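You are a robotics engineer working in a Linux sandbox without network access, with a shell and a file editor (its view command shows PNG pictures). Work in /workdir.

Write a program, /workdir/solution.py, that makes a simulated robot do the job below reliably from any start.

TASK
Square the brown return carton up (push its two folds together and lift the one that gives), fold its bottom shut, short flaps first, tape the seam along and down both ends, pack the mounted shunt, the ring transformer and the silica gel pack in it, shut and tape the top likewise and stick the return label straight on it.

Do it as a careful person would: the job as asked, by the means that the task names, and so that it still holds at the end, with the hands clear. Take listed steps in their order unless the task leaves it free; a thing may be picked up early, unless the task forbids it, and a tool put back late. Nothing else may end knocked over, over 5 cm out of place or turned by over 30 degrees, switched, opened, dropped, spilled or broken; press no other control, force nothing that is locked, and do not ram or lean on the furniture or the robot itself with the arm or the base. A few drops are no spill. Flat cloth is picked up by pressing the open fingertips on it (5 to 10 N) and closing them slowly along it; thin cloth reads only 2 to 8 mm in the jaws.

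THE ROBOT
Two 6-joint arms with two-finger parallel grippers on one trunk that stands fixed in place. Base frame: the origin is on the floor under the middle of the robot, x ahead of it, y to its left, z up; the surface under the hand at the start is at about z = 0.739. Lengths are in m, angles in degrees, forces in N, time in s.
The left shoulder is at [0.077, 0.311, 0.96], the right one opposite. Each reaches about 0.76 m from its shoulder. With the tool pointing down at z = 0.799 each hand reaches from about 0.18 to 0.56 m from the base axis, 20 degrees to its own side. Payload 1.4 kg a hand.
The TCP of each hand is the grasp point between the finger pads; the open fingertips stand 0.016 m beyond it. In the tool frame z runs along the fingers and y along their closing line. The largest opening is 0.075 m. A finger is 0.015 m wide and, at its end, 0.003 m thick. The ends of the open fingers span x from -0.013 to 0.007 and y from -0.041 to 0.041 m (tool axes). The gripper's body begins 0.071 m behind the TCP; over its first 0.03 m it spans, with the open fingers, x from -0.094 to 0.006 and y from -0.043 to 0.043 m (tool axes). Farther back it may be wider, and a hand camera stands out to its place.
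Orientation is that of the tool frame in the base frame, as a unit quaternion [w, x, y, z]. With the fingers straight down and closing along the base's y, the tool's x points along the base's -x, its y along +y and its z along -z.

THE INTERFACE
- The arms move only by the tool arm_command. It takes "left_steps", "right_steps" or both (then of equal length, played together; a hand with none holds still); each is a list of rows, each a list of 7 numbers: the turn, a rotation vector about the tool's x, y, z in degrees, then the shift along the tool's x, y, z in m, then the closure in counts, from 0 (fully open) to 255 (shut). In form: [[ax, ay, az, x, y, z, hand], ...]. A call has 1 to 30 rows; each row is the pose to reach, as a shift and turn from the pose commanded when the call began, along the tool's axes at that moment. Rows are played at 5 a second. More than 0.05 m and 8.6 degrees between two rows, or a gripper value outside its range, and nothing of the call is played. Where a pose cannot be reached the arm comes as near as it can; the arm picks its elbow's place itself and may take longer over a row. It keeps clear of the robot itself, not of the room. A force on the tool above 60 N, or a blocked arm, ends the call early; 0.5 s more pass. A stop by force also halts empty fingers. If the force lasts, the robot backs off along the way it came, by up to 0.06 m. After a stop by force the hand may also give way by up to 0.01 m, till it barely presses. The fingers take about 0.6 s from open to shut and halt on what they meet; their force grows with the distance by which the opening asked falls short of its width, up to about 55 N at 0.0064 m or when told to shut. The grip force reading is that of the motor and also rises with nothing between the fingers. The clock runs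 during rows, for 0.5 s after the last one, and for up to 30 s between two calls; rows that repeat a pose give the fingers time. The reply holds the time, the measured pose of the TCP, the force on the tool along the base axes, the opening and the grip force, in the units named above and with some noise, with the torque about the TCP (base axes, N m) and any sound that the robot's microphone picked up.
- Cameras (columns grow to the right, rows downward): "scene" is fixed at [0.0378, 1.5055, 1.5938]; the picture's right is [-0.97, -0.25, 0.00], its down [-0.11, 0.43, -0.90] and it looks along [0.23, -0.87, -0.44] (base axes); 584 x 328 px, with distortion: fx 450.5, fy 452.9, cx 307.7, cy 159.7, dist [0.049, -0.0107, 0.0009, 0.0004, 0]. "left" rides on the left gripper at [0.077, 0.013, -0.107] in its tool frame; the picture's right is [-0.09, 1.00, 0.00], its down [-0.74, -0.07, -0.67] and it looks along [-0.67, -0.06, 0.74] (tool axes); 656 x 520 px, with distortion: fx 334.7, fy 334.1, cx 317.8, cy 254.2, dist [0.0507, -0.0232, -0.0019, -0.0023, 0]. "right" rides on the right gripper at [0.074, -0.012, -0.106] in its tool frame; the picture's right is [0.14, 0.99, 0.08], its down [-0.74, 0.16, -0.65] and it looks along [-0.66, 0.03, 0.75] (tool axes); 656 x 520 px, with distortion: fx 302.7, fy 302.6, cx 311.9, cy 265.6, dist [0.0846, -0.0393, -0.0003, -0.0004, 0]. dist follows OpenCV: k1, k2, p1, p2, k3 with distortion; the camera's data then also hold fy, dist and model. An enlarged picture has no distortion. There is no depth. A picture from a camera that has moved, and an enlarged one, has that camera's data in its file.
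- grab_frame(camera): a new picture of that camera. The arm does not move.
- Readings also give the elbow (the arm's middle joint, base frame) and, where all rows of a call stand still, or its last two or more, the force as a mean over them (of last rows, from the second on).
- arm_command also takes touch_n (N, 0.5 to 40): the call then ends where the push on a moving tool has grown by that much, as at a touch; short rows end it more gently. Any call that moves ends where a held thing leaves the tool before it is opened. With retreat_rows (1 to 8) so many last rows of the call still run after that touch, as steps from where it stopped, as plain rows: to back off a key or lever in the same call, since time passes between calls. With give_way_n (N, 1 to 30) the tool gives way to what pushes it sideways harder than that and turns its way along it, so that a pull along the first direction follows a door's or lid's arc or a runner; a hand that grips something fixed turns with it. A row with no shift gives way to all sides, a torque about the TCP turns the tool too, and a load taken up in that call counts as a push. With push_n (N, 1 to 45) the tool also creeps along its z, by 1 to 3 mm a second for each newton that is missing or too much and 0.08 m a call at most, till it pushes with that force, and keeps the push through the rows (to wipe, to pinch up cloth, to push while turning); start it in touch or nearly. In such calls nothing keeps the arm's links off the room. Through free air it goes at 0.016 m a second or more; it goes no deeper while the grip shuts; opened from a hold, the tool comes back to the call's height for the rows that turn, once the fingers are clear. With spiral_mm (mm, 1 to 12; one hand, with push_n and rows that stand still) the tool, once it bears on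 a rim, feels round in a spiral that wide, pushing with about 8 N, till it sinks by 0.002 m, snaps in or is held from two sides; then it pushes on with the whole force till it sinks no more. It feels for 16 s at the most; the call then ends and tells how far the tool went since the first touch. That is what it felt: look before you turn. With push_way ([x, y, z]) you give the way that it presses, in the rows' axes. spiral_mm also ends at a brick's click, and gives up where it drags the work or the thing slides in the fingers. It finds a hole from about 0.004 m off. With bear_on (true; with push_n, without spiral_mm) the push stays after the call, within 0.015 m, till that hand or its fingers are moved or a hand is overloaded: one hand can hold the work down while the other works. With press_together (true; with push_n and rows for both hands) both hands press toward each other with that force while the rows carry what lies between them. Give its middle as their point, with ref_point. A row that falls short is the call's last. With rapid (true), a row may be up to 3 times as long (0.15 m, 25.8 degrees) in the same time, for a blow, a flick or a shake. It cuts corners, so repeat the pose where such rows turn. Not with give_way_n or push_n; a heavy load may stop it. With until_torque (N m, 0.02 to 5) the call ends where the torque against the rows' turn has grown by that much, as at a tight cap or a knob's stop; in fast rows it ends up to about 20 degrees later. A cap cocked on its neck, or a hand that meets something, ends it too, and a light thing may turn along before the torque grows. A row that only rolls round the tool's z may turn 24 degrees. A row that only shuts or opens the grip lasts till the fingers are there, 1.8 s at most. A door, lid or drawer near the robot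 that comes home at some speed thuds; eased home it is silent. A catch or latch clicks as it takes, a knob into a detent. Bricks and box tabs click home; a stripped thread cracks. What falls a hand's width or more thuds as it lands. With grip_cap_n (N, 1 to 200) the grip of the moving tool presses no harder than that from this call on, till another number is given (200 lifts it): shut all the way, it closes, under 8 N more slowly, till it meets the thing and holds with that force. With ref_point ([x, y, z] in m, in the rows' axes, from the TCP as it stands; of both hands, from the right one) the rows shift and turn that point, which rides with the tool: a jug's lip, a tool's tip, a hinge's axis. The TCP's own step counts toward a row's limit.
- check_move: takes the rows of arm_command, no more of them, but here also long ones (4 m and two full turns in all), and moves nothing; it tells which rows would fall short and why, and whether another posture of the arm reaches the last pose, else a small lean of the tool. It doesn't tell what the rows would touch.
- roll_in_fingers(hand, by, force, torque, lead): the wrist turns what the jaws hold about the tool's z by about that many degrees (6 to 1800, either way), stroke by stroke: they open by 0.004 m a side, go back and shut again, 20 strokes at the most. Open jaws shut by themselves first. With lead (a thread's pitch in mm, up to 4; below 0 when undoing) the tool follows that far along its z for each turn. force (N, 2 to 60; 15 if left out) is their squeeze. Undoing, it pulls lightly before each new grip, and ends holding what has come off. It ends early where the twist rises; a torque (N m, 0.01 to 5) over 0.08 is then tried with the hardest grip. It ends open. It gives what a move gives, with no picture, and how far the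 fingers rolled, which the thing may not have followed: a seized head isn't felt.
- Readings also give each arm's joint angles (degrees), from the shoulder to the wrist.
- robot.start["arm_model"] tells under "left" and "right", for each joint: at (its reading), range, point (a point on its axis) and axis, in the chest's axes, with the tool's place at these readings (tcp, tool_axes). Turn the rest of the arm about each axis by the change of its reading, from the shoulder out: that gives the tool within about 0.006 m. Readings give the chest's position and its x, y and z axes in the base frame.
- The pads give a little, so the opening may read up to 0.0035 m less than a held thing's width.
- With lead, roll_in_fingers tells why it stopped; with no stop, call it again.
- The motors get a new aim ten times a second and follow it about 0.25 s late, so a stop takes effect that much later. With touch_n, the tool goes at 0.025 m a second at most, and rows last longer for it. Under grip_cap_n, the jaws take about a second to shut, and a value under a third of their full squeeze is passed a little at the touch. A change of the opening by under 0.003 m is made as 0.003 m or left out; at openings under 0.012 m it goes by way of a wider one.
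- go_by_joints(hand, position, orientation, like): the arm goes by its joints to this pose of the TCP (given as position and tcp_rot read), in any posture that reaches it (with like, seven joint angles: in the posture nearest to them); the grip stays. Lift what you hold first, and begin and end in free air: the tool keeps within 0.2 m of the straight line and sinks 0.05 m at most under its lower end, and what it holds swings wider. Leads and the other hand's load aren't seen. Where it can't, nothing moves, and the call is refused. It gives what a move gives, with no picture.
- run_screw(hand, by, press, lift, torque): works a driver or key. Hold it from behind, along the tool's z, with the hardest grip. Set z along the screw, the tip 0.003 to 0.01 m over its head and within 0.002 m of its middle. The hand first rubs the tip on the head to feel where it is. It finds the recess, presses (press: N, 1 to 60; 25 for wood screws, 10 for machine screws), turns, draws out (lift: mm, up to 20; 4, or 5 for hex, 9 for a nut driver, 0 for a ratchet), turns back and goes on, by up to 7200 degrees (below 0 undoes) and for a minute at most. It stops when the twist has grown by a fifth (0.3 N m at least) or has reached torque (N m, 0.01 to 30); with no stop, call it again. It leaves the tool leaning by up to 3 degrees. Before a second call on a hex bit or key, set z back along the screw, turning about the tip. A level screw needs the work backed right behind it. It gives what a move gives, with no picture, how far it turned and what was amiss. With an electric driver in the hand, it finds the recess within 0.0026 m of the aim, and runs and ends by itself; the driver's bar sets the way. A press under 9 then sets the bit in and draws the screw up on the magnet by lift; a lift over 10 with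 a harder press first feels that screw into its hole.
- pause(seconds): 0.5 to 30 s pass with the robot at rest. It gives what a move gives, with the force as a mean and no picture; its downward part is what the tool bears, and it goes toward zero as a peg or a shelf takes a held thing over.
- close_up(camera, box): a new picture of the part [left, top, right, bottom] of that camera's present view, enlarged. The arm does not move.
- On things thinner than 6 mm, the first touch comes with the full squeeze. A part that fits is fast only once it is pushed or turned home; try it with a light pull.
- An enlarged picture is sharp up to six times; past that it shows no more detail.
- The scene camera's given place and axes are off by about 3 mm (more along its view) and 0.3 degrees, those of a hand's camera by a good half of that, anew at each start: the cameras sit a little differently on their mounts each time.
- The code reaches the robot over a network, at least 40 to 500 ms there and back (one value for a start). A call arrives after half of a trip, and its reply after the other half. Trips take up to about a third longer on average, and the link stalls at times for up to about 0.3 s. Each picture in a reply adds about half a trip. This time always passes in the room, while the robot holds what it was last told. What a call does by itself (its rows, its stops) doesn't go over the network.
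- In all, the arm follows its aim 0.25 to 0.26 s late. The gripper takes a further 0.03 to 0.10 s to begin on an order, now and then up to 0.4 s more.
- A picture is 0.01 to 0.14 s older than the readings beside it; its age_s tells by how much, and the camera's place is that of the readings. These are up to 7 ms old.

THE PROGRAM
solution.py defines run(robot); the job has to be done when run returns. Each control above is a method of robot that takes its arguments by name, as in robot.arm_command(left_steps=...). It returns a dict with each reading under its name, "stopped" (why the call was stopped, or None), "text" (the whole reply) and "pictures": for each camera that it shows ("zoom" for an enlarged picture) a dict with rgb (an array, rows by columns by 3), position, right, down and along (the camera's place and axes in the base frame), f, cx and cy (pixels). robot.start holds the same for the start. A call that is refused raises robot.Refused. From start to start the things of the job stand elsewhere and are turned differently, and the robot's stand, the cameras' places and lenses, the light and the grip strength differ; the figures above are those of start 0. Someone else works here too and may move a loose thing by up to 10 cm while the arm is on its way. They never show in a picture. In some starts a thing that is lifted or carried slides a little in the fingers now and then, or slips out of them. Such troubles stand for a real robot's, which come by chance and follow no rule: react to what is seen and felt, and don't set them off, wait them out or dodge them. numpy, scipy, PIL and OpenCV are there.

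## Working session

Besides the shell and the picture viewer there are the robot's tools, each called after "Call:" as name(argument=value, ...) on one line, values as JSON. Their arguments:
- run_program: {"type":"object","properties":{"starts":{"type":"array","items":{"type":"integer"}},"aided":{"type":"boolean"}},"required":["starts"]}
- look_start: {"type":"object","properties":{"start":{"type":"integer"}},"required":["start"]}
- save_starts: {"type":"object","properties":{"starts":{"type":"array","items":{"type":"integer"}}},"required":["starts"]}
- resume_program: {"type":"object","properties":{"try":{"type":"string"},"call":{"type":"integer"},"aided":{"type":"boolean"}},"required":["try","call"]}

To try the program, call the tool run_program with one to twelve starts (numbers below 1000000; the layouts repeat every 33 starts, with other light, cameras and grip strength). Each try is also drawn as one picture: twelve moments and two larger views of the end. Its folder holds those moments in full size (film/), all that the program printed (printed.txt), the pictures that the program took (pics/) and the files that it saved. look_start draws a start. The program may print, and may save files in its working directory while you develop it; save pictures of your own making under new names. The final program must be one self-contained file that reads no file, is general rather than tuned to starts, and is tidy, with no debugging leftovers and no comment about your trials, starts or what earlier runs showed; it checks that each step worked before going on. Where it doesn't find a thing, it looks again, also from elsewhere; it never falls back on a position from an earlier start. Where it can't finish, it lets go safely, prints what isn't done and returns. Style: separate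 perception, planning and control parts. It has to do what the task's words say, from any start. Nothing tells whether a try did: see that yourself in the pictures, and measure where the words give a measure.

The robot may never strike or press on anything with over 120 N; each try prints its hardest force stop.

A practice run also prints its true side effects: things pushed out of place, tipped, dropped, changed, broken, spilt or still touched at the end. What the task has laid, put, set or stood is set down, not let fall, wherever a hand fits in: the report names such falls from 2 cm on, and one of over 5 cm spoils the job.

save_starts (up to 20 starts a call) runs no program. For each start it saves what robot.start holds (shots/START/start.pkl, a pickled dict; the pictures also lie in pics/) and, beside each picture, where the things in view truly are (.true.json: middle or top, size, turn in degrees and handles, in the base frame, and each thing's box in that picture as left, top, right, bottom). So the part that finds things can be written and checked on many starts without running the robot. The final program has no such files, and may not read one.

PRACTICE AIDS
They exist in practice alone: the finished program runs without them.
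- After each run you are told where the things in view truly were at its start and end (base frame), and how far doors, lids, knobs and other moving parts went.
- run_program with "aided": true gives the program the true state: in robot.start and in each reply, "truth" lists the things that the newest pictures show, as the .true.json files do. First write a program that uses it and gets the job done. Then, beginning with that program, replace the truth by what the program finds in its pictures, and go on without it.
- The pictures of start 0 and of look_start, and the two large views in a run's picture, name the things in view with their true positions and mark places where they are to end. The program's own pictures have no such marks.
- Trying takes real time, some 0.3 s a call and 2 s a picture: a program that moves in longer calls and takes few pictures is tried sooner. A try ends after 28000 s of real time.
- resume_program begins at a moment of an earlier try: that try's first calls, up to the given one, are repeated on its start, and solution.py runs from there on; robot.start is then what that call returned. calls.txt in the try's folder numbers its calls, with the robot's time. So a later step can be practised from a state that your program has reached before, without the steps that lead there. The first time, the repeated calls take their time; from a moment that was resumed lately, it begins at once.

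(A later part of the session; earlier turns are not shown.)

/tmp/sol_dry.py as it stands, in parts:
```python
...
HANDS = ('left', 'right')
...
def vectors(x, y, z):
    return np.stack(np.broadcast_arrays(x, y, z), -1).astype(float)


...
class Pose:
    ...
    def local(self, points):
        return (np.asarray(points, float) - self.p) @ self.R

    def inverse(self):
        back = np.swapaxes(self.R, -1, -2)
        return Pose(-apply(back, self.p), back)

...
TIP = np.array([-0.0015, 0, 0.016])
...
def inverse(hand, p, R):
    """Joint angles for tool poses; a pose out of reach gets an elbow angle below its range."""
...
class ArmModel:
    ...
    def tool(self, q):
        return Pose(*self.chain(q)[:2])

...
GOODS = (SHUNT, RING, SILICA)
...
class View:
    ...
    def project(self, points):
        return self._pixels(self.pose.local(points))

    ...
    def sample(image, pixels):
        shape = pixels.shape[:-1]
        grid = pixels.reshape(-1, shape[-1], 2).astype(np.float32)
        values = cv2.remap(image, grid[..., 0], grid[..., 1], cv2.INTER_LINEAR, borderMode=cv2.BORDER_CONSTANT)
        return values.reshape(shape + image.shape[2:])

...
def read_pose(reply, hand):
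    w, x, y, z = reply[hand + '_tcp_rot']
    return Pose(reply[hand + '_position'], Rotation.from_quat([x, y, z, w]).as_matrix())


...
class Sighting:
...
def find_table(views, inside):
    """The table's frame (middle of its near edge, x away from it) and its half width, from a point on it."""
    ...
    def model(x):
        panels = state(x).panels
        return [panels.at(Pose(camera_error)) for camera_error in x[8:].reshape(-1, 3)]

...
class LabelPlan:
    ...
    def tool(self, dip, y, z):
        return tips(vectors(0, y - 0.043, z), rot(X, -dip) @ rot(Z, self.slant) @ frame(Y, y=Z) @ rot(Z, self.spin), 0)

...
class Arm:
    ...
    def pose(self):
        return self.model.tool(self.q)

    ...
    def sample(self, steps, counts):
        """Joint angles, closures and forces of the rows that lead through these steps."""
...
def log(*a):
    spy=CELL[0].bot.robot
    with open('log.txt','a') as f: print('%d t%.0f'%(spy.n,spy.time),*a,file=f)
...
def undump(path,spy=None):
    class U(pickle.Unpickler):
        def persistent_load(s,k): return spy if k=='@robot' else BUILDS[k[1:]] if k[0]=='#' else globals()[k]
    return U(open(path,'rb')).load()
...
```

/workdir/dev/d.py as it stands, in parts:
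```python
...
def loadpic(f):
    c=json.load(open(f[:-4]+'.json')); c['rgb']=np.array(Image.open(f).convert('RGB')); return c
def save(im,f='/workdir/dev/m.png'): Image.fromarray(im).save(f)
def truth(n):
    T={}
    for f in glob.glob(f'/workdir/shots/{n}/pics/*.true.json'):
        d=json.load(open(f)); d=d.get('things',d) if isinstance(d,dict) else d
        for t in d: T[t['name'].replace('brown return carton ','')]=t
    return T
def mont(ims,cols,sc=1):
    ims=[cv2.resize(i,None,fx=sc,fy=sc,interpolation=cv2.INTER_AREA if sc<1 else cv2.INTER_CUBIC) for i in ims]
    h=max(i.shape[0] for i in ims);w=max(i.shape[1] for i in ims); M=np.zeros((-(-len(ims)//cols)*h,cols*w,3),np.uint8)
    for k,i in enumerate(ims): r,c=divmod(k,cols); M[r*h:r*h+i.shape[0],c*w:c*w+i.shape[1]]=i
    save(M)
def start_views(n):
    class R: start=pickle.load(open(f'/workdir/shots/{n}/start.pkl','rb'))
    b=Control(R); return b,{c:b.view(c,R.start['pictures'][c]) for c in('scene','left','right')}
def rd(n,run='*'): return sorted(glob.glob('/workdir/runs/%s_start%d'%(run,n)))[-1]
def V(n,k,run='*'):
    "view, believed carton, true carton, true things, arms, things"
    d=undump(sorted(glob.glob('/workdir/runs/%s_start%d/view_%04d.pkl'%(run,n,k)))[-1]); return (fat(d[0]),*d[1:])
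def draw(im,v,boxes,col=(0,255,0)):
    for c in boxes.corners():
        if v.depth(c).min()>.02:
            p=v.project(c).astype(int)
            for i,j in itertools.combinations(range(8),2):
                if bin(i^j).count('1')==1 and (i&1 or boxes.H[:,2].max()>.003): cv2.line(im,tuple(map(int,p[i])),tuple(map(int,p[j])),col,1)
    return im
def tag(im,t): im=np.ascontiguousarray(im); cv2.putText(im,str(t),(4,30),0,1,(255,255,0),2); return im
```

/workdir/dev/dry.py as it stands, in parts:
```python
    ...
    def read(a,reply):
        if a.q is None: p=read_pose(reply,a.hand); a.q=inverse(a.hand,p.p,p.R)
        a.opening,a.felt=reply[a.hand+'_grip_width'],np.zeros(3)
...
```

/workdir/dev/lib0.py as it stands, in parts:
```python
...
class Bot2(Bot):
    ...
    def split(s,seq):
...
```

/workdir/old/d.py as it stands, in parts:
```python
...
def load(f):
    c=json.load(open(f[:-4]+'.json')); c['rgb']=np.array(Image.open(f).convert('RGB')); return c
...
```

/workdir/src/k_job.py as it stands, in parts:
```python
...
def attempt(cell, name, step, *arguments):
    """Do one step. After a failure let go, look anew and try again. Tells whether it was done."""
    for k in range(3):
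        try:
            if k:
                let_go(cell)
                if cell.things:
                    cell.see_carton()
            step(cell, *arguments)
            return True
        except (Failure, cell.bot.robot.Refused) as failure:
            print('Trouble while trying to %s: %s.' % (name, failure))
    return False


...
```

```bash
cd /workdir; cut -c1-170 runs/062_start0/log.txt | tail -52; cat /tmp/dry_all.txt | grep -v '^real\|^robot' | uniq | cut -c1-140 | tr '\n' ' ' | sed 's/Trouble while trying to//g' | cut -c1-3500
```

```text
53 t137 FIND return label [53] None
53 t137 FIND return label [48, 53] None
55 t143 FIND return label [55] None
55 t143 FIND return label [53, 55] None
57 t149 FIND return label [57] [ 0.481 -0.644] -77 m 0.85 v 0.89 s 1.00 ERR [-6. -6.] -0.8
57 t149 FIND mounted shunt [46, 48] [0.652 0.2  ] 90 m 0.80 v 1.00 s 0.99 ERR [-0.  1.] -1.0
59 t157 FIND mounted shunt [59] [0.652 0.199] 91 m 0.84 v 1.00 s 1.01 ERR [0. 1.] -0.1
59 t157 FIND ring transformer [46, 48] [0.552 0.135] -11 m 0.83 v 1.00 s 0.91 ERR [1. 2.] 0.5
61 t162 FIND ring transformer [61] [0.55  0.133] -12 m 0.84 v 1.00 s 0.94 ERR [-0.  1.] -0.1
61 t162 FIND silica gel pack [46, 48] [0.436 0.332] 165 m 0.99 v 1.00 s 0.97 ERR [-2.  5.] -2.0
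63 t166 FIND silica gel pack [63] [0.436 0.333] 167 m 0.98 v 1.00 s 0.98 ERR [-2.  6.] -0.4
64 t168 ===== 1 square the carton up
64 t168 FLATPLACE [ 0.422 -0.003] -33 [0.47 0.03] -70
64 t168 PARK tape gun [ 0.39  -0.386] -83
64 t168 >pick tape gun
67 t176 GLANCE tape gun [67] [ 0.466 -0.4  ] -4 m 0.97 v 0.79 s 1.00 ERR [ 2. -2.] 0.8
72 t184 GRIP right 0.0218
74 t186 SNAP pick [ 0.485 -0.044  0.746] yaw -33 up None op 2 fl [0 0 0 0 0 0 0 0]
74 t186 >put tape gun
75 t190 >set_down tape gun
80 t198 SNAP set_down [ 0.485 -0.044  0.746] yaw -33 up None op 2 fl [0 0 0 0 0 0 0 0]
80 t198 PARK ring transformer [0.533 0.25 ] -98
80 t198 >pick ring transformer
83 t205 GLANCE ring transformer [83] [0.553 0.134] -10 m 0.87 v 1.00 s 0.90 ERR [2. 2.] 1.3
88 t213 GRIP left 0.0612
89 t216 STOP stopped in row 3 (left hand): the held thing left the tool; the commanded pose is now the measured one
89 t216 FAIL pick a move was stopped: stopped in row 3 (left hand): the held thing left the tool; the commanded pose is now the measured one
89 t216 >let_go
91 t218 PARK ring transformer [0.557 0.247] -8
91 t218 >put ring transformer
93 t222 >set_down ring transformer
98 t230 SNAP set_down [ 0.485 -0.044  0.746] yaw -33 up None op 2 fl [0 0 0 0 0 0 0 0]
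104 t240 FIT [102, 104] 1.00/268 ERR [ 0 -1  0] r [ 0. -0. -0.] op -0.0 fl [0 0 0 0 3 0 0 0]
104 t240 CARTON [ 0.485 -0.045  0.746] yaw -33 up None op 2 fl [0 0 0 0 3 0 0 0]
104 t240 FLATPLACE [ 0.422 -0.004] -33 [0.47 0.03] -70
104 t240 >drag_flat
104 t240 PAIR plan_drag [30. 92. inf] [21. 80. inf] gap 22
107 t249 FIT [107] 0.99/101 ERR [-2 -3  0] r [ 0.  -0.  -0.6] op 0.2 fl [0 0 0 0 3 0 0 0]
110 t257 FIT [110] 0.99/140 ERR [-2 -1  0] r [-0.  -0.   0.1] op -0.2 fl [ 0  0  0  0  3  0 -1  0]
116 t271 FIT [114, 116] 0.99/268 ERR [ 0 -1  0] r [-0.  -0.1 -0.2] op 0.2 fl [ 0  0  0  0  3  0 -1 -1]
116 t271 CARTON [ 0.508 -0.048  0.746] yaw -72 up None op 2 fl [ 0  0  0  0  3  0 -1 -1]
116 t271 >open_walls
117 t273 FAIL approach a pose is out of the right arm's reach
117 t273 FAIL open_walls a pose is out of the right arm's reach
117 t273 >let_go
121 t277 FIT [119, 121] 0.95/273 ERR [ 0 -2  0] r [-0.  -0.1 -0.2] op -0.0 fl [ 0  0  0  0  2  0 -1 -1]
121 t277 CARTON [ 0.508 -0.048  0.746] yaw -72 up None op 2 fl [ 0  0  0  0  2  0 -1 -1]
121 t277 FLATPLACE [0.485 0.023] -72 [0.47 0.03] -70
121 t277 >open_walls
121 t277 FAIL approach a pose is out of the right arm's reach
121 t277 FAIL open_walls a pose is out of the right arm's reach
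121 t277 >let_go
-- 0  square the carton up: a pose is out of the right arm's reach.  square the carton up: a pose is out of the right arm's reach. FAILED 1 square the carton up  let go: a pose is out of the right arm's reach. -- 1 DONE -- 2  square the carton up: a pose is out of the right arm's reach.  square the carton up: a pose is out of the right arm's reach. FAILED 1 square the carton up  let go: a pose is out of the right arm's reach. -- 3  square the carton up: there is no free place for the tape gun.  square the carton up: there is no free place for the tape gun. FAILED 1 square the carton up -- 4  pack the mounted shunt: a pose is out of the left arm's reach. DONE -- 5  square the carton up: a pose is out of the right arm's reach.  square the carton up: a pose is out of the right arm's reach. FAILED 1 square the carton up -- 6 DONE -- 7 DONE -- 8  square the carton up: the tape gun cannot be set down within reach.  square the carton up: the tape gun cannot be set down within reach. FAILED 1 square the carton up -- 9 DONE -- 10  square the carton up: a pose is out of the right arm's reach.  square the carton up: a pose is out of the right arm's reach. FAILED 1 square the carton up  let go: a pose is out of the right arm's reach. -- 11 DONE -- 12  square the carton up: a pose is out of the right arm's reach.  square the carton up: a pose is out of the right arm's reach. FAILED 1 square the carton up -- 13 ERROR ValueError('attempt to get argmax of an empty sequence') [('attempt', 2494), ('pack', 2417), ('fetch', 2079), ('make_ready', 206 -- 14 DONE -- 15 ERROR ValueError('attempt to get argmax of an empty sequence') [('attempt', 2494), ('pack', 2417), ('fetch', 2079), ('make_ready', 206 -- 16 ERROR ValueError('attempt to get argmax of an empty sequence') [('attempt',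 2494), ('pack', 2417), ('fetch', 2079), ('make_ready', 206 -- 17 ERROR ValueError('attempt to get argmax of an empty sequence') [('attempt', 2494), ('pack', 2417), ('fetch', 2079), ('make_ready', 206 -- 18 DONE -- 19 ERROR ValueError('attempt to get argmax of an empty sequence') [('attempt', 2494), ('pack', 2417), ('fetch', 2079), ('make_ready', 206 -- 20  square the carton up: a pose is out of the right arm's reach.  square the carton up: a pose is out of the right arm's reach. FAILED 1 square the carton up -- 21 DONE -- 22 ERROR ValueError('attempt to get argmax of an empty sequence') [('attempt', 2494), ('pack', 2417), ('fetch', 2079), ('make_ready', 206 -- 23 DONE -- 24 ERROR ValueError('attempt to get argmax of an empty sequence') [('attempt', 2494), ('pack', 2417), ('fetch', 2079), ('make_ready', 206 -- 25 DONE -- 26  square the carton up: the tape gun cannot be brought within reach. ERROR ValueError('attempt to get argmax of an empty sequence') [('attempt', 2494), ('pack', 2417), ('fetch', 2079), ('make_ready', 2068), (' -- 27 DONE -- 28  square the carton up: the tape gun cannot be set down within reach.  square the carton up: the tape gun cannot be set down within reach. FAILED 1 square the carton up -- 29  square the carton up: a pose is out of the right arm's reach.  square the carton up: a pose is out of the right arm's reach. FAILED 1 square the carton up -- 30 DONE -- 31  square the carton up: a pose is out of the right arm's reach.  square the carton up: a pose is out of the right arm's reach. FAILED 1 square the carton up -- 32 ERROR ValueError('attempt to get argmax of an empty sequence') [('attempt', 2494), ('pack', 2417), ('fetch', 2079), ('make_ready', 206 
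```

```bash
cd /workdir && grep -v "push\| roll\|heard\|SNAP" runs/062_start30/log.txt | cut -c1-150 | head -90
```

```text
0 t0 ===== 0 find the things
7 t14 FLAT ERR [-7 -4 -1] r [-0.2 -0.  -0.1] op 0.0 fl [0 0 0 0 0 0 0 0]
37 t98 CAL 14 [1.5 1.  1.5 1.9 1.3 1.6 0.8 1.7 0.7 1.3 1.1 2.8 1.1 2.5] ERR [ 5 -2 -3] r [-0.  -0.   0.1] op 0.0 fl [0 0 0 0 0 0 0 0]
47 t126 DESK [0.239 0.031 0.738] -1.4999999999984994 0.6000000000000001 leaflet [0.631 0.084 0.738]
47 t126 FIND tape gun [44, 46] [ 0.419 -0.285] 19 m 0.90 v 1.00 s 1.00 ERR [ 5. -0.] 0.9
49 t133 FIND tape gun [49] [ 0.416 -0.285] 18 m 0.95 v 0.99 s 1.00 ERR [2. 0.] 0.1
49 t133 FIND return label [44, 46] [ 0.637 -0.379] -87 m 0.86 v 0.60 s 1.00 ERR [ 3. -4.] -0.8
51 t140 FIND return label [51] [ 0.637 -0.381] -87 m 0.84 v 1.00 s 1.00 ERR [ 4. -5.] -0.7
51 t140 FIND mounted shunt [44, 46] [0.525 0.3  ] 160 m 0.86 v 1.00 s 1.05 ERR [1. 3.] -0.9
53 t147 FIND mounted shunt [53] [0.525 0.299] 160 m 0.78 v 1.00 s 1.05 ERR [1. 1.] -0.8
53 t147 FIND ring transformer [44, 46] [0.299 0.294] -112 m 0.76 v 1.00 s 0.90 ERR [-2.  1.] 1.0
55 t153 FIND ring transformer [55] [0.3   0.294] -113 m 0.80 v 1.00 s 0.95 ERR [-1.  2.] -0.0
55 t153 FIND silica gel pack [44, 46] [0.628 0.398] -96 m 1.00 v 1.00 s 0.96 ERR [2. 5.] 0.3
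57 t159 FIND silica gel pack [57] [0.628 0.399] 84 m 0.98 v 1.00 s 0.96 ERR [2. 5.] 0.1
58 t161 ===== 1 square the carton up
58 t161 FLATPLACE [0.41  0.126] -91 [0.47 0.09] -90
58 t161 PARK tape gun [ 0.353 -0.373] -76
58 t161 >pick tape gun
61 t168 GLANCE tape gun [61] [ 0.419 -0.286] 18 m 0.95 v 0.85 s 1.00 ERR [ 6. -1.] -0.2
66 t177 GRIP right 0.0218
68 t180 >put tape gun
69 t184 >set_down tape gun
74 t192 >drag_flat
74 t192 PAIR plan_drag [24. 30. inf] [39. 61. inf] gap 85
77 t201 FIT [77] 0.97/77 ERR [0 0 0] r [-0.   0.   0.1] op -0.1 fl [0 0 0 0 0 0 0 1]
80 t210 FIT [80] 0.99/134 ERR [-3  1  0] r [-0.1  0.   0. ] op -0.1 fl [0 0 0 0 0 0 1 0]
85 t224 FIT [83, 85] 0.98/261 ERR [2 1 0] r [-0.  -0.   0.2] op 0.3 fl [ 0  0  0  0  0  0  0 -1]
85 t224 CARTON [0.466 0.02  0.745] yaw -90 up None op 2 fl [ 0  0  0  0  0  0  0 -1]
85 t224 >open_walls
88 t230 FIT [88] 0.96/153 ERR [ 2 -1  0] r [ 0.  -0.1 -0.5] op 0.2 fl [ 0  0  0  0  0  0 -1 -1]
91 t241 FIT [91] 0.98/138 ERR [-1 -2  0] r [ 0.  -0.1 -0. ] op -0.1 fl [0 0 0 0 0 0 0 0]
95 t249 STOP stopped in row 3 (left hand): the force on the tool changed by as much as was asked; the commanded pose now lies on the row's line, as fa
111 t291 FIT [109, 111] 0.32/349 ERR [ -5 -74  -2] r [ 0.1  0.  -1. ] op -11.2 fl [ 0  0  0  0  0  0 -4 -1]
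111 t291 FIT [109, 111] 0.93/266 ERR [3 3 0] r [0.1 0.  0. ] op 0.1 fl [ 0  0  0  0  0  0  0 -1]
111 t291 FIT [109, 111] 0.14/194 ERR [ 76 -77 -66] r [ 0.1  0.1 44.4] op -79.8 fl [0 0 0 0 0 0 2 0]
111 t291 FIT [109, 111] 0.47/209 ERR [  5  -8 -24] r [ 0.1  0.  -0.7] op -43.9 fl [ 0  0  0  0  0  0  1 -1]
111 t291 FIT [109, 111] 0.92/265 ERR [3 4 0] r [ 0.1  0.  -0.1] op -0.7 fl [ 0  0  0  0  0 -1  0 -1]
111 t291 CARTON [0.484 0.15  0.817] yaw -95 up None op 87 fl [0 0 0 0 0 0 0 0]
113 t295 ===== 2 fold the short bottom flaps
113 t295 PLAN stand the carton up [24. 36. inf] ['right']
113 t295 >carry_by_flap right
118 t310 FIT [118] 0.93/110 ERR [1 4 0] r [ 0.1  0.  -0.2] op 2.8 fl [ 0  0  0  0  0  0  0 -1]
120 t315 GRIP right 0.0027
130 t337 FIT [128, 130] 0.82/415 ERR [3 0 0] r [ 0.  -0.  -0.1] op 0.3 fl [ 2  0  0  0 -1  0  0 -1]
130 t337 CARTON [0.43  0.011 0.87 ] yaw -90 up 0 op 78 fl [2 0 1 1 0 0 0 0]
130 t337 PAIR plan_short_flap [ 31. 149.  14.] [ 27. 129.  -3.] gap 58
133 t343 FIT [133] 0.90/182 ERR [2 3 0] r [ 0.   0.  -0.4] op 0.2 fl [-2 -2 -1  1 -1  0  0 -1]
135 t347 GRIP left 0.0026
136 t347 >bend left
139 t353 FIT [139] 0.99/71 ERR [ 0 -2  0] r [ 0.  -0.  -0.4] op -0.9 fl [ 1 -1  0  0 -1  0  0 -1]
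161 t393 FIT [159, 161] 0.74/551 ERR [4 1 0] r [0.  0.  0.2] op 0.6 fl [ 2  0 -1  0 -1  0 -1 -1]
161 t393 CARTON [0.433 0.025 0.87 ] yaw -90 up 0 op 88 fl [ 4 94 -3  0  0  0  0  0]
161 t393 PLAN turn the carton [ 26. 144.  46.] ['right']
161 t393 >carry_by_flap right
165 t405 FIT [165] 0.93/214 ERR [2 3 0] r [0.  0.  1.3] op -1.8 fl [-4  0  1 -1 -1  0 -1 -1]
167 t410 GRIP right 0.0026
177 t426 FIT [175, 177] 0.80/423 ERR [4 0 0] r [-0.  -0.  -0.2] op 0.8 fl [ 2  0  0  0 -1  0 -1 -1]
177 t426 CARTON [0.427 0.004 0.87 ] yaw -90 up 0 op 88 fl [ 2 94 -2  1  0  0  0  0]
177 t426 PAIR plan_short_flap [ 19. 129.  -2.] [ 31. 155.  47.] gap 79
180 t431 FIT [180] 0.88/250 ERR [1 1 0] r [-0.  -0.   0.7] op 1.4 fl [-3 -1 -1 -1 -1  0 -1 -1]
182 t435 GRIP right 0.0026
183 t435 >bend right
186 t442 FIT [186] 0.93/87 ERR [-1  2  0] r [ 0.  -0.  -0.6] op 0.4 fl [ 2  0  0 -4 -1  0 -1 -1]
204 t475 FIT [202, 204] 0.71/595 ERR [4 2 0] r [ 0.  -0.   0.1] op 0.2 fl [ 2 -1 -2 -1 -1  0 -1 -1]
204 t475 CARTON [0.428 0.008 0.87 ] yaw -89 up 0 op 89 fl [ 2 92 -3 88  0  0  0  0]
205 t478 ===== 3 fold the long bottom flaps
205 t478 PLAN turn the carton [ 28. 127.  46.] ['left']
205 t478 >carry_by_flap left
209 t489 FIT [209] 0.96/238 ERR [0 4 0] r [0.  0.  0.1] op 0.4 fl [ 0  0 -1 -1 -1  0 -1 -1]
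211 t493 GRIP left 0.0026
221 t514 FIT [219, 221] 0.80/387 ERR [2 5 0] r [ 0.   0.1 -0.3] op 0.7 fl [ 0  1  1 -1 -1  0 -1 -1]
221 t514 CARTON [0.454 0.002 0.87 ] yaw -32 up 0 op 88 fl [ 1 93  0 87  0  0  0  0]
221 t514 PAIR plan_long_flaps [ 24. 113.  16.] [ 35. 142.  26.] gap 33
221 t514 >bend
224 t521 FIT [224] 0.97/154 ERR [-1 -2  0] r [ 0.1  0.  -0.3] op -0.1 fl [ 0  1 -1 -1 -1  0 -1 -1]
227 t527 FIT [227] 0.82/115 ERR [2 2 0] r [ 0.   0.1 -1. ] op 0.7 fl [ 1  1  1 -1 -1  0 -1 -1]
242 t553 FIT [240, 242] 0.82/472 ERR [4 1 0] r [-0.   0.   0.2] op -0.2 fl [ 0 -1  1 -2  0  0 -2 -1]
242 t553 CARTON [0.457 0.001 0.87 ] yaw -33 up 0 op 87 fl [51 91 52 86  0  0  0  0]
243 t555 ===== 4 tape the bottom
243 t555 >pick tape gun
246 t560 GLANCE tape gun [246] [ 0.353 -0.373] -76 m 0.92 v 0.91 s 1.00 ERR [ 1. -5.] 0.5
251 t569 GRIP right 0.0218
253 t572 >hold_shut
253 t572 PLAN hold the flaps down [ 34. 141.  inf] []
256 t578 FIT [256] 0.96/186 ERR [2 1 0] r [-0.   0.  -0.1] op -0.2 fl [ 0  0  1  0  0  0 -2 -1]
273 t613 >steady
273 t613 PAIR plan_steady [ 53. 142.  13.] [36. 10. inf] gap 22
301 t678 >put tape gun
303 t687 >set_down tape gun
312 t704 FIT [310, 312] 0.64/411 ERR [0 1 0] r [ 0.   0.  -0.7] op 0.9 fl [-1 -2 -4 -8 -1  0 -1 -1]
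```

```bash
cd /workdir && awk '$1>=256 && $1<=313' runs/062_start30/log.txt | grep -v SNAP | cut -d' ' -f3- | sed 's/NOTE heard//; s/  */ /g' | tr '\n' ';' | cut -c1-2300; echo; grep -n "TAPED\|FAIL\|GLANCE\|STOP" runs/062_start30/log.txt | tail -12 | cut -c1-140; cat > dev/v.py <<'E'
# v.py start cols scale calls...  (views of the newest run; prefix s = snap)
exec(open('/workdir/dev/d.py').read())
ims=[]; n=int(sys.argv[1])
for a in sys.argv[4:]:
    if ':' in a: n,a=a.split(':'); n=int(n)
    if a[0]=='s':
        for f in sorted(glob.glob(rd(n)+'/snap_*%s*.jpg'%a[1:])): im=np.array(Image.open(f)); ims.append(tag(cv2.resize(im,(656,int(656*im.shape[0]/im.shape[1]))),f.split('snap_')[1][:-4]))
    else:
        v,c,*_=V(n,int(a.rstrip('c'))); im=v.rgb.copy()
        if a[-1]=='c': draw(im,v,c.panels)
        h,w=im.shape[:2]; an=np.degrees(np.arctan2(v.pose.R[2,0],-v.pose.R[2,1])); ims.append(tag(cv2.warpAffine(im,cv2.getRotationMatrix2D((w/2,h/2),180*(abs(an)>90),1),(w,h)),'%d:%s'%(n,a)))
mont(ims,int(sys.argv[2]),float(sys.argv[3]))
E
python3 dev/v.py 30 3 .7 310 312 s_cut 0:83 0:102 0:53
```

```text
FIT [256] 0.96/186 ERR [2 1 0] r [-0. 0. -0.1] op -0.2 fl [ 0 0 1 0 0 0 -2 -1]; roll (-0.133, -0.052, 0) [-131. -1. -49.] [0.7 4. 6.6]; rip; roll (-0.125, -0.052, 0) [-121. 3. -52.] [5.3 2.8 5.1]; rip; rip; roll (-0.125, -0.014, 0) [-119. 4. -15.] [5.3 1.6 3.7]; roll (-0.126, -0.014, 0) [-127. -0. -5.] [-0. 3.6 4.6]; roll (-0.132, 0.018, 0) [-125. 2. 27.] [-0.2 4.5 6.4]; roll (-0.1, 0.016, 0) [-98. 0. 18.] [0.2 4.5 6.4]; rip; roll (-0.1, 0.011, 0) [-96. 1. 10.] [0.3 5.1 2.6]; rip, rip; roll (-0.04, 0.011, 0) [-47. 2. 10.] [0.8 5.3 2.8];>steady;PAIR plan_steady [ 53. 142. 13.] [36. 10. inf] gap 22; rip, rip, rip, rip, rip; roll (0.06, 0.011, 20) [58. 2. 10.] [ -0.5 -4.6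 -10.8]; rip; roll (0.098, 0.011, 20) [95. 2. 10.] [ -1. -4.9 -10.7]; roll (0.098, 0.012, 20) [98. -2. 11.] [-2.3 -6.9 -8.8]; roll (0.11, 0.022, 53) [120. -4. 26.] [-5.1 -4.8 -6.1]; roll (0.136, 0.018, 53) [143. 0. 16.] [-4.9 -4.2 -6.2]; roll (0.132, -0.016, 53) [134. -1. -16.] [-5. -4.4 -6. ]; roll (0.125, -0.016, 53) [118. 6. -13.] [-6.8 -3.2 -4.8]; roll (0.125, -0.052, 53) [108. 3. -52.] [-7.9 -4.4 -6.9]; roll (0.125, -0.052, 45) [ 99. 4. -50.] [-6.8 -3.9 -6.6]; roll (0.125, -0.052, 39) [ 99. 3. -51.] [-7.9 -6. -8.6]; snap; roll (0.125, -0.052, 33) [100. -1. -51.] [-7.8 -7. -9.9]; roll (0.125, -0.052, 36) [116. -11. -51.] [-4.6 -6.3 -8.5]; roll (0.15, -0.05, 40) [148. -12. -57.] [-3.1 -3.9 -6. ];>put tape gun;>set_down tape gun;FIT [310, 312] 0.64/411 ERR [0 1 0] r [ 0. 0. -0.7] op 0.9 fl [-1 -2 -4 -8 -1 0 -1 -1];FIT [310, 312] 0.64/417 ERR [0 1 0] r [ 0. 0. -0.7] op 0.9 fl [-1 -2 -4 -8 -1 0 -1 -1];FIT [310, 312] 0.53/446 ERR [0 1 0] r [ 0. 0. -0.5] op 1.2 fl [-40 -9 -40 -9 -1 0 -1 -1];CARTON [ 0.475 -0.008 0.87 ] yaw -29 up 0 op 88 fl [89 90 87 82 0 0 0 0];TAPED 0.9166666666666666;TAPED None;TAPED 0.0;>let_go;

34:95 t249 STOP stopped in row 3 (left hand): the force on the tool changed by as much as was asked; the commanded pose now lies on the row'
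126:246 t560 GLANCE tape gun [246] [ 0.353 -0.373] -76 m 0.92 v 0.91 s 1.00 ERR [ 1. -5.] 0.5
174:312 t704 TAPED 0.9166666666666666
175:312 t704 TAPED None
176:312 t704 TAPED 0.0
182:319 t715 GLANCE tape gun [319] [ 0.356 -0.371] -76 m 0.92 v 0.92 s 1.00 ERR [ 1. -5.] 0.4
230:392 t867 TAPED 1.0
231:392 t867 TAPED None
232:392 t867 TAPED 0.0
238:399 t879 GLANCE tape gun [399] [ 0.358 -0.369] -75 m 0.92 v 0.92 s 1.00 ERR [ 0. -5.] -0.1
251:423 t924 FAIL roll a pose is out of the right arm's reach
252:423 t924 FAIL first_half a pose is out of the right arm's reach
```

View /workdir/dev/m.png

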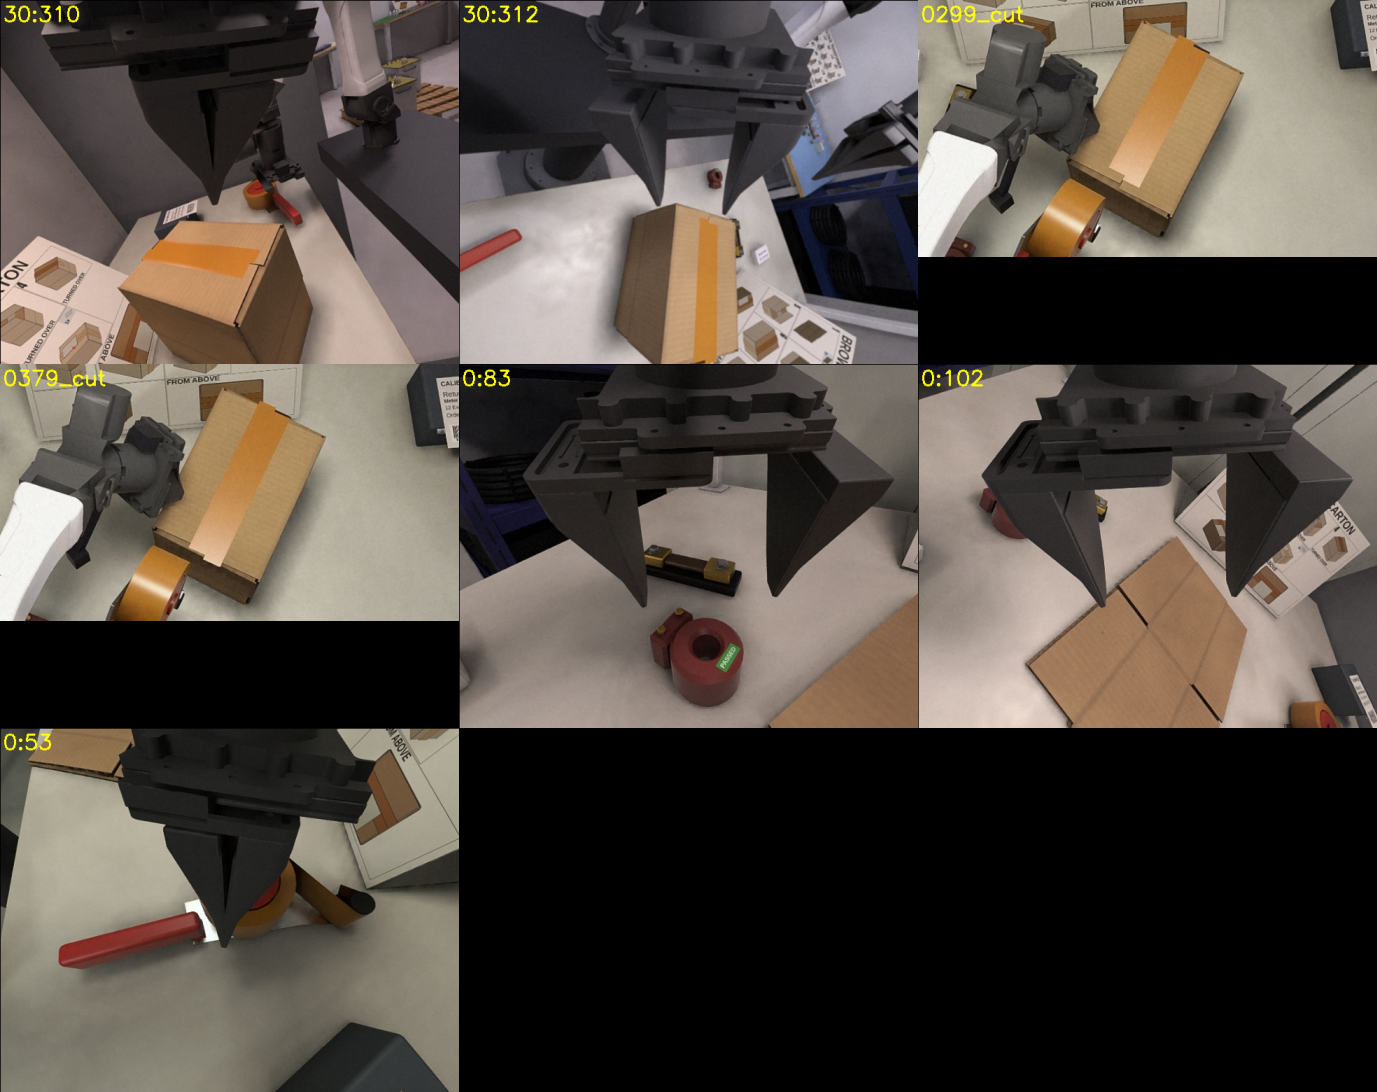

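```bash
cd /workdir && cat >> dev/d.py <<'E'
def calls(n,a,b,run='*'):
    for k,st,kw,o in [(l[0],l[2],l[3],l[4]) for l in pickle.load(open(rd(n,run)+'/log.pkl','rb')) if a<=l[0]<=b and 'left_position' in l[4]]:
        print(k,[s for s in st if s not in('_play','move','go','<lambda>')][-1],*['%s %s F%s w%.0f'%(h[0].upper() if h+'_steps' in kw else h[0],(np.array(o[h+'_position'])*1e3).round().astype(int),np.round(o[h+'_force']).astype(int),o[h+'_grip_width']*1e3) for h in HANDS],o.get('heard',''))
E
cat > dev/t.py <<'E'
exec(open('/workdir/dev/d.py').read())
calls(30,95,107)
for k in GOODS: print(k,np.percentile([truth(n)[k]['size'] for n in list(range(33))+list(range(100,120)) if k in truth(n)],[0,50,100],axis=0).tolist(),truth(0)[k]['size'],truth(30)[k]['size'])
ims=[]
for n in(8,27,30,7):
    b,v=start_views(n); v=v['scene']; z=.74; c=json.load(open('dev/layouts.json'))[str(n)]['carton']; desk,hw=find_table([v],np.array([c[0],c[1]-.06,z]))
    P=desk(vectors(np.arange(1,-.5,-.005)[:,None],np.arange(-.3,-1.3,-.005)[None],-z)); im=v.sample(v.rgb,v.project(P)); im=np.ascontiguousarray(np.clip(im*1.8,0,255).astype(np.uint8)); im[::4,60]=(255,0,0); im[::4,80]=(0,255,0); im[200,::4]=(255,0,0); ims.append(im)
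f=sorted(glob.glob('runs/057_start9/pics/*left.png')); print(f[:3]); ims.append(cv2.resize(loadpic(f[1] if '000' in f[0] else f[0])['rgb'][::-1,::-1][220:,100:560],None,fx=1,fy=1))
save(np.hstack([i[:300] for i in ims]))
E
python3 dev/t.py
```

```text
95 touch L [334  73 760] F[ 0 -1  0] w0 r [ 421 -164  826] F[0 0 0] w75 
96 open_walls L [332  72 759] F[2 0 5] w0 r [ 421 -164  826] F[ 0 -1  0] w75 
97 open_walls l [331  72 759] F[1 0 5] w0 R [ 422 -164  793] F[-3  1  1] w75 
98 settle l [331  72 759] F[1 1 4] w0 R [ 423 -165  793] F[-4  2  2] w75 
99 settle l [331  72 759] F[1 1 5] w0 R [ 422 -164  793] F[-3  2  2] w75 
100 settle l [331  72 759] F[1 0 4] w0 R [ 423 -164  793] F[-3  1  2] w75 
101 open_walls l [331  73 759] F[1 0 6] w0 R [ 420 -148  825] F[ 4 -2 -4] w75 
102 open_walls l [330  76 759] F[1 0 6] w0 R [417  48 922] F[-5 -3  0] w75 
103 open_walls l [327  78 756] F[0 1 7] w0 R [423 128 883] F[-3 -4  4] w75 
104 open_walls l [327  78 756] F[1 0 6] w0 R [420 -59 918] F[2 1 2] w75 
105 open_walls L [328  79 758] F[0 0 0] w0 r [420 -59 918] F[1 0 1] w75 
106 open_walls L [293  72 794] F[ 3 -2 -2] w0 R [418 -79 940] F[ 0  0 -2] w75 
107 follow L [ 366  234 1075] F[-1 -2 -4] w0 r [417 -79 939] F[ 0  2 -3] w75 
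mounted shunt [[0.116, 0.033, 0.028], [0.124, 0.036, 0.03], [0.135, 0.039, 0.033]] [0.124, 0.036, 0.032] [0.13, 0.037, 0.032]
ring transformer [[0.052, 0.066, 0.033], [0.056, 0.072, 0.037], [0.061, 0.077, 0.039]] [0.052, 0.066, 0.038] [0.054, 0.068, 0.035]
silica gel pack [[0.079, 0.048, 0.026], [0.084, 0.052, 0.028], [0.092, 0.056, 0.03]] [0.084, 0.051, 0.028] [0.079, 0.048, 0.027]
['runs/057_start9/pics/376_left.png']
```

View /workdir/dev/m.png

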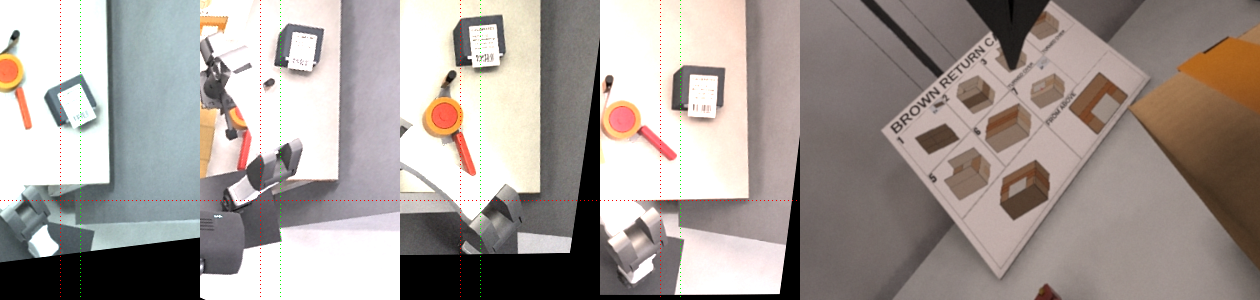

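```bash
cd /workdir && grep -h "STATE\|tip" runs/023_start9/printed.txt runs/025_start9/printed.txt | cut -c1-200 | sed 's/[A-Z][bt]=[-0-9.]* *//g' | head -18; cat > dev/t.py <<'E'
exec(open('/workdir/dev/d.py').read())
cell=undump(rd(30)+'/2.ckpt')[0]; c=V(30,91)[1]
for l in pickle.load(open(rd(30)+'/log.pkl','rb')):
    if l[0] in(93,94,95,96,100,101,102,103):
        o=l[4]; P={h:cell.bot[h].model.tool(inverse(h,read_pose(o,h).p,read_pose(o,h).R)) for h in HANDS}; print(l[0],c.pose.local(P['left'](TIP))*1e3,min((c.pose.local(P['right'](TIP+s*.0375*Y))*1e3 for s in(1,-1)),key=lambda p:p[2]))
E
python3 dev/t.py
```

```text
tip [ 0.0211 -0.1251  0.0049]
STATE 35 [0.493, 0.128, 0.748] -80.0 0 Bw=154.1 Lw=25.9 Rw=25.9
STATE back 13 [0.493, 0.128, 0.748] -80.0 0 Bw=167.8 Lw=12.2 Rw=12.2
STATE later [0.493, 0.128, 0.748] -80.0 0 Bw=167.8 Lw=12.2 Rw=12.2
STATE 90 [0.491, 0.133, 0.747] -79.0 0 Bw=96.5 Lw=83.5 Rw=83.5
STATE back 40 [0.491, 0.133, 0.748] -79.0 0 Bw=141.2 Lw=38.8 Rw=38.8
STATE later [0.491, 0.133, 0.748] -79.0 0 Bw=141.2 Lw=38.8 Rw=38.8
STATE 110 [0.491, 0.133, 0.747] -79.0 0 Bw=71.9 Lw=108.1 Rw=108.1
STATE back 60 [0.491, 0.133, 0.747] -79.0 0 Bw=119.3 Lw=60.7 Rw=60.7
STATE later [0.491, 0.133, 0.747] -79.0 0 Bw=119.3 Lw=60.7 Rw=60.7
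STATE 130 [0.491, 0.133, 0.747] -79.0 0 Bw=49.9 Lw=130.1 Rw=130.1
STATE back 80 [0.491, 0.133, 0.747] -79.0 0 Bw=99.0 Lw=81.0 Rw=81.0
STATE later [0.491, 0.133, 0.747] -79.0 0 Bw=99.0 Lw=81.0 Rw=81.0
STATE 146 [0.491, 0.143, 0.747] -77.0 0 Bw=45.0 Lw=135.0 Rw=135.0
STATE back [0.491, 0.144, 0.747] -77.0 0 Bw=92.5 Lw=87.5 Rw=87.5
STATE free [0.491, 0.144, 0.747] -77.0 0 Bw=92.5 Lw=87.5 Rw=87.5
STATE squeezed [0.491, 0.14, 0.747] -77.0 0 Bw=90.0 Lw=90.0 Rw=90.0
STATE turn [0.464, 0.153, 0.747] -81.0 0 Bw=99.6 Lw=80.4 Rw=80.4
93 [  20.314 -128.281    8.469] [270.807 -39.332  43.623]
94 [  19.235 -126.829    4.394] [270.807 -39.332  43.623]
95 [  23.506 -120.221    4.542] [270.51  -39.268  43.738]
96 [  24.701 -122.745    3.259] [270.51  -39.268  43.738]
100 [  24.702 -122.846    3.258] [270.492 -37.648  10.52 ]
101 [  23.616 -123.147    3.124] [255.069 -39.079  43.521]
102 [  20.545 -124.315    3.312] [ 57.777 -43.012 139.059]
103 [  18.972 -127.871    0.115] [-22.798 -35.908  97.956]
```

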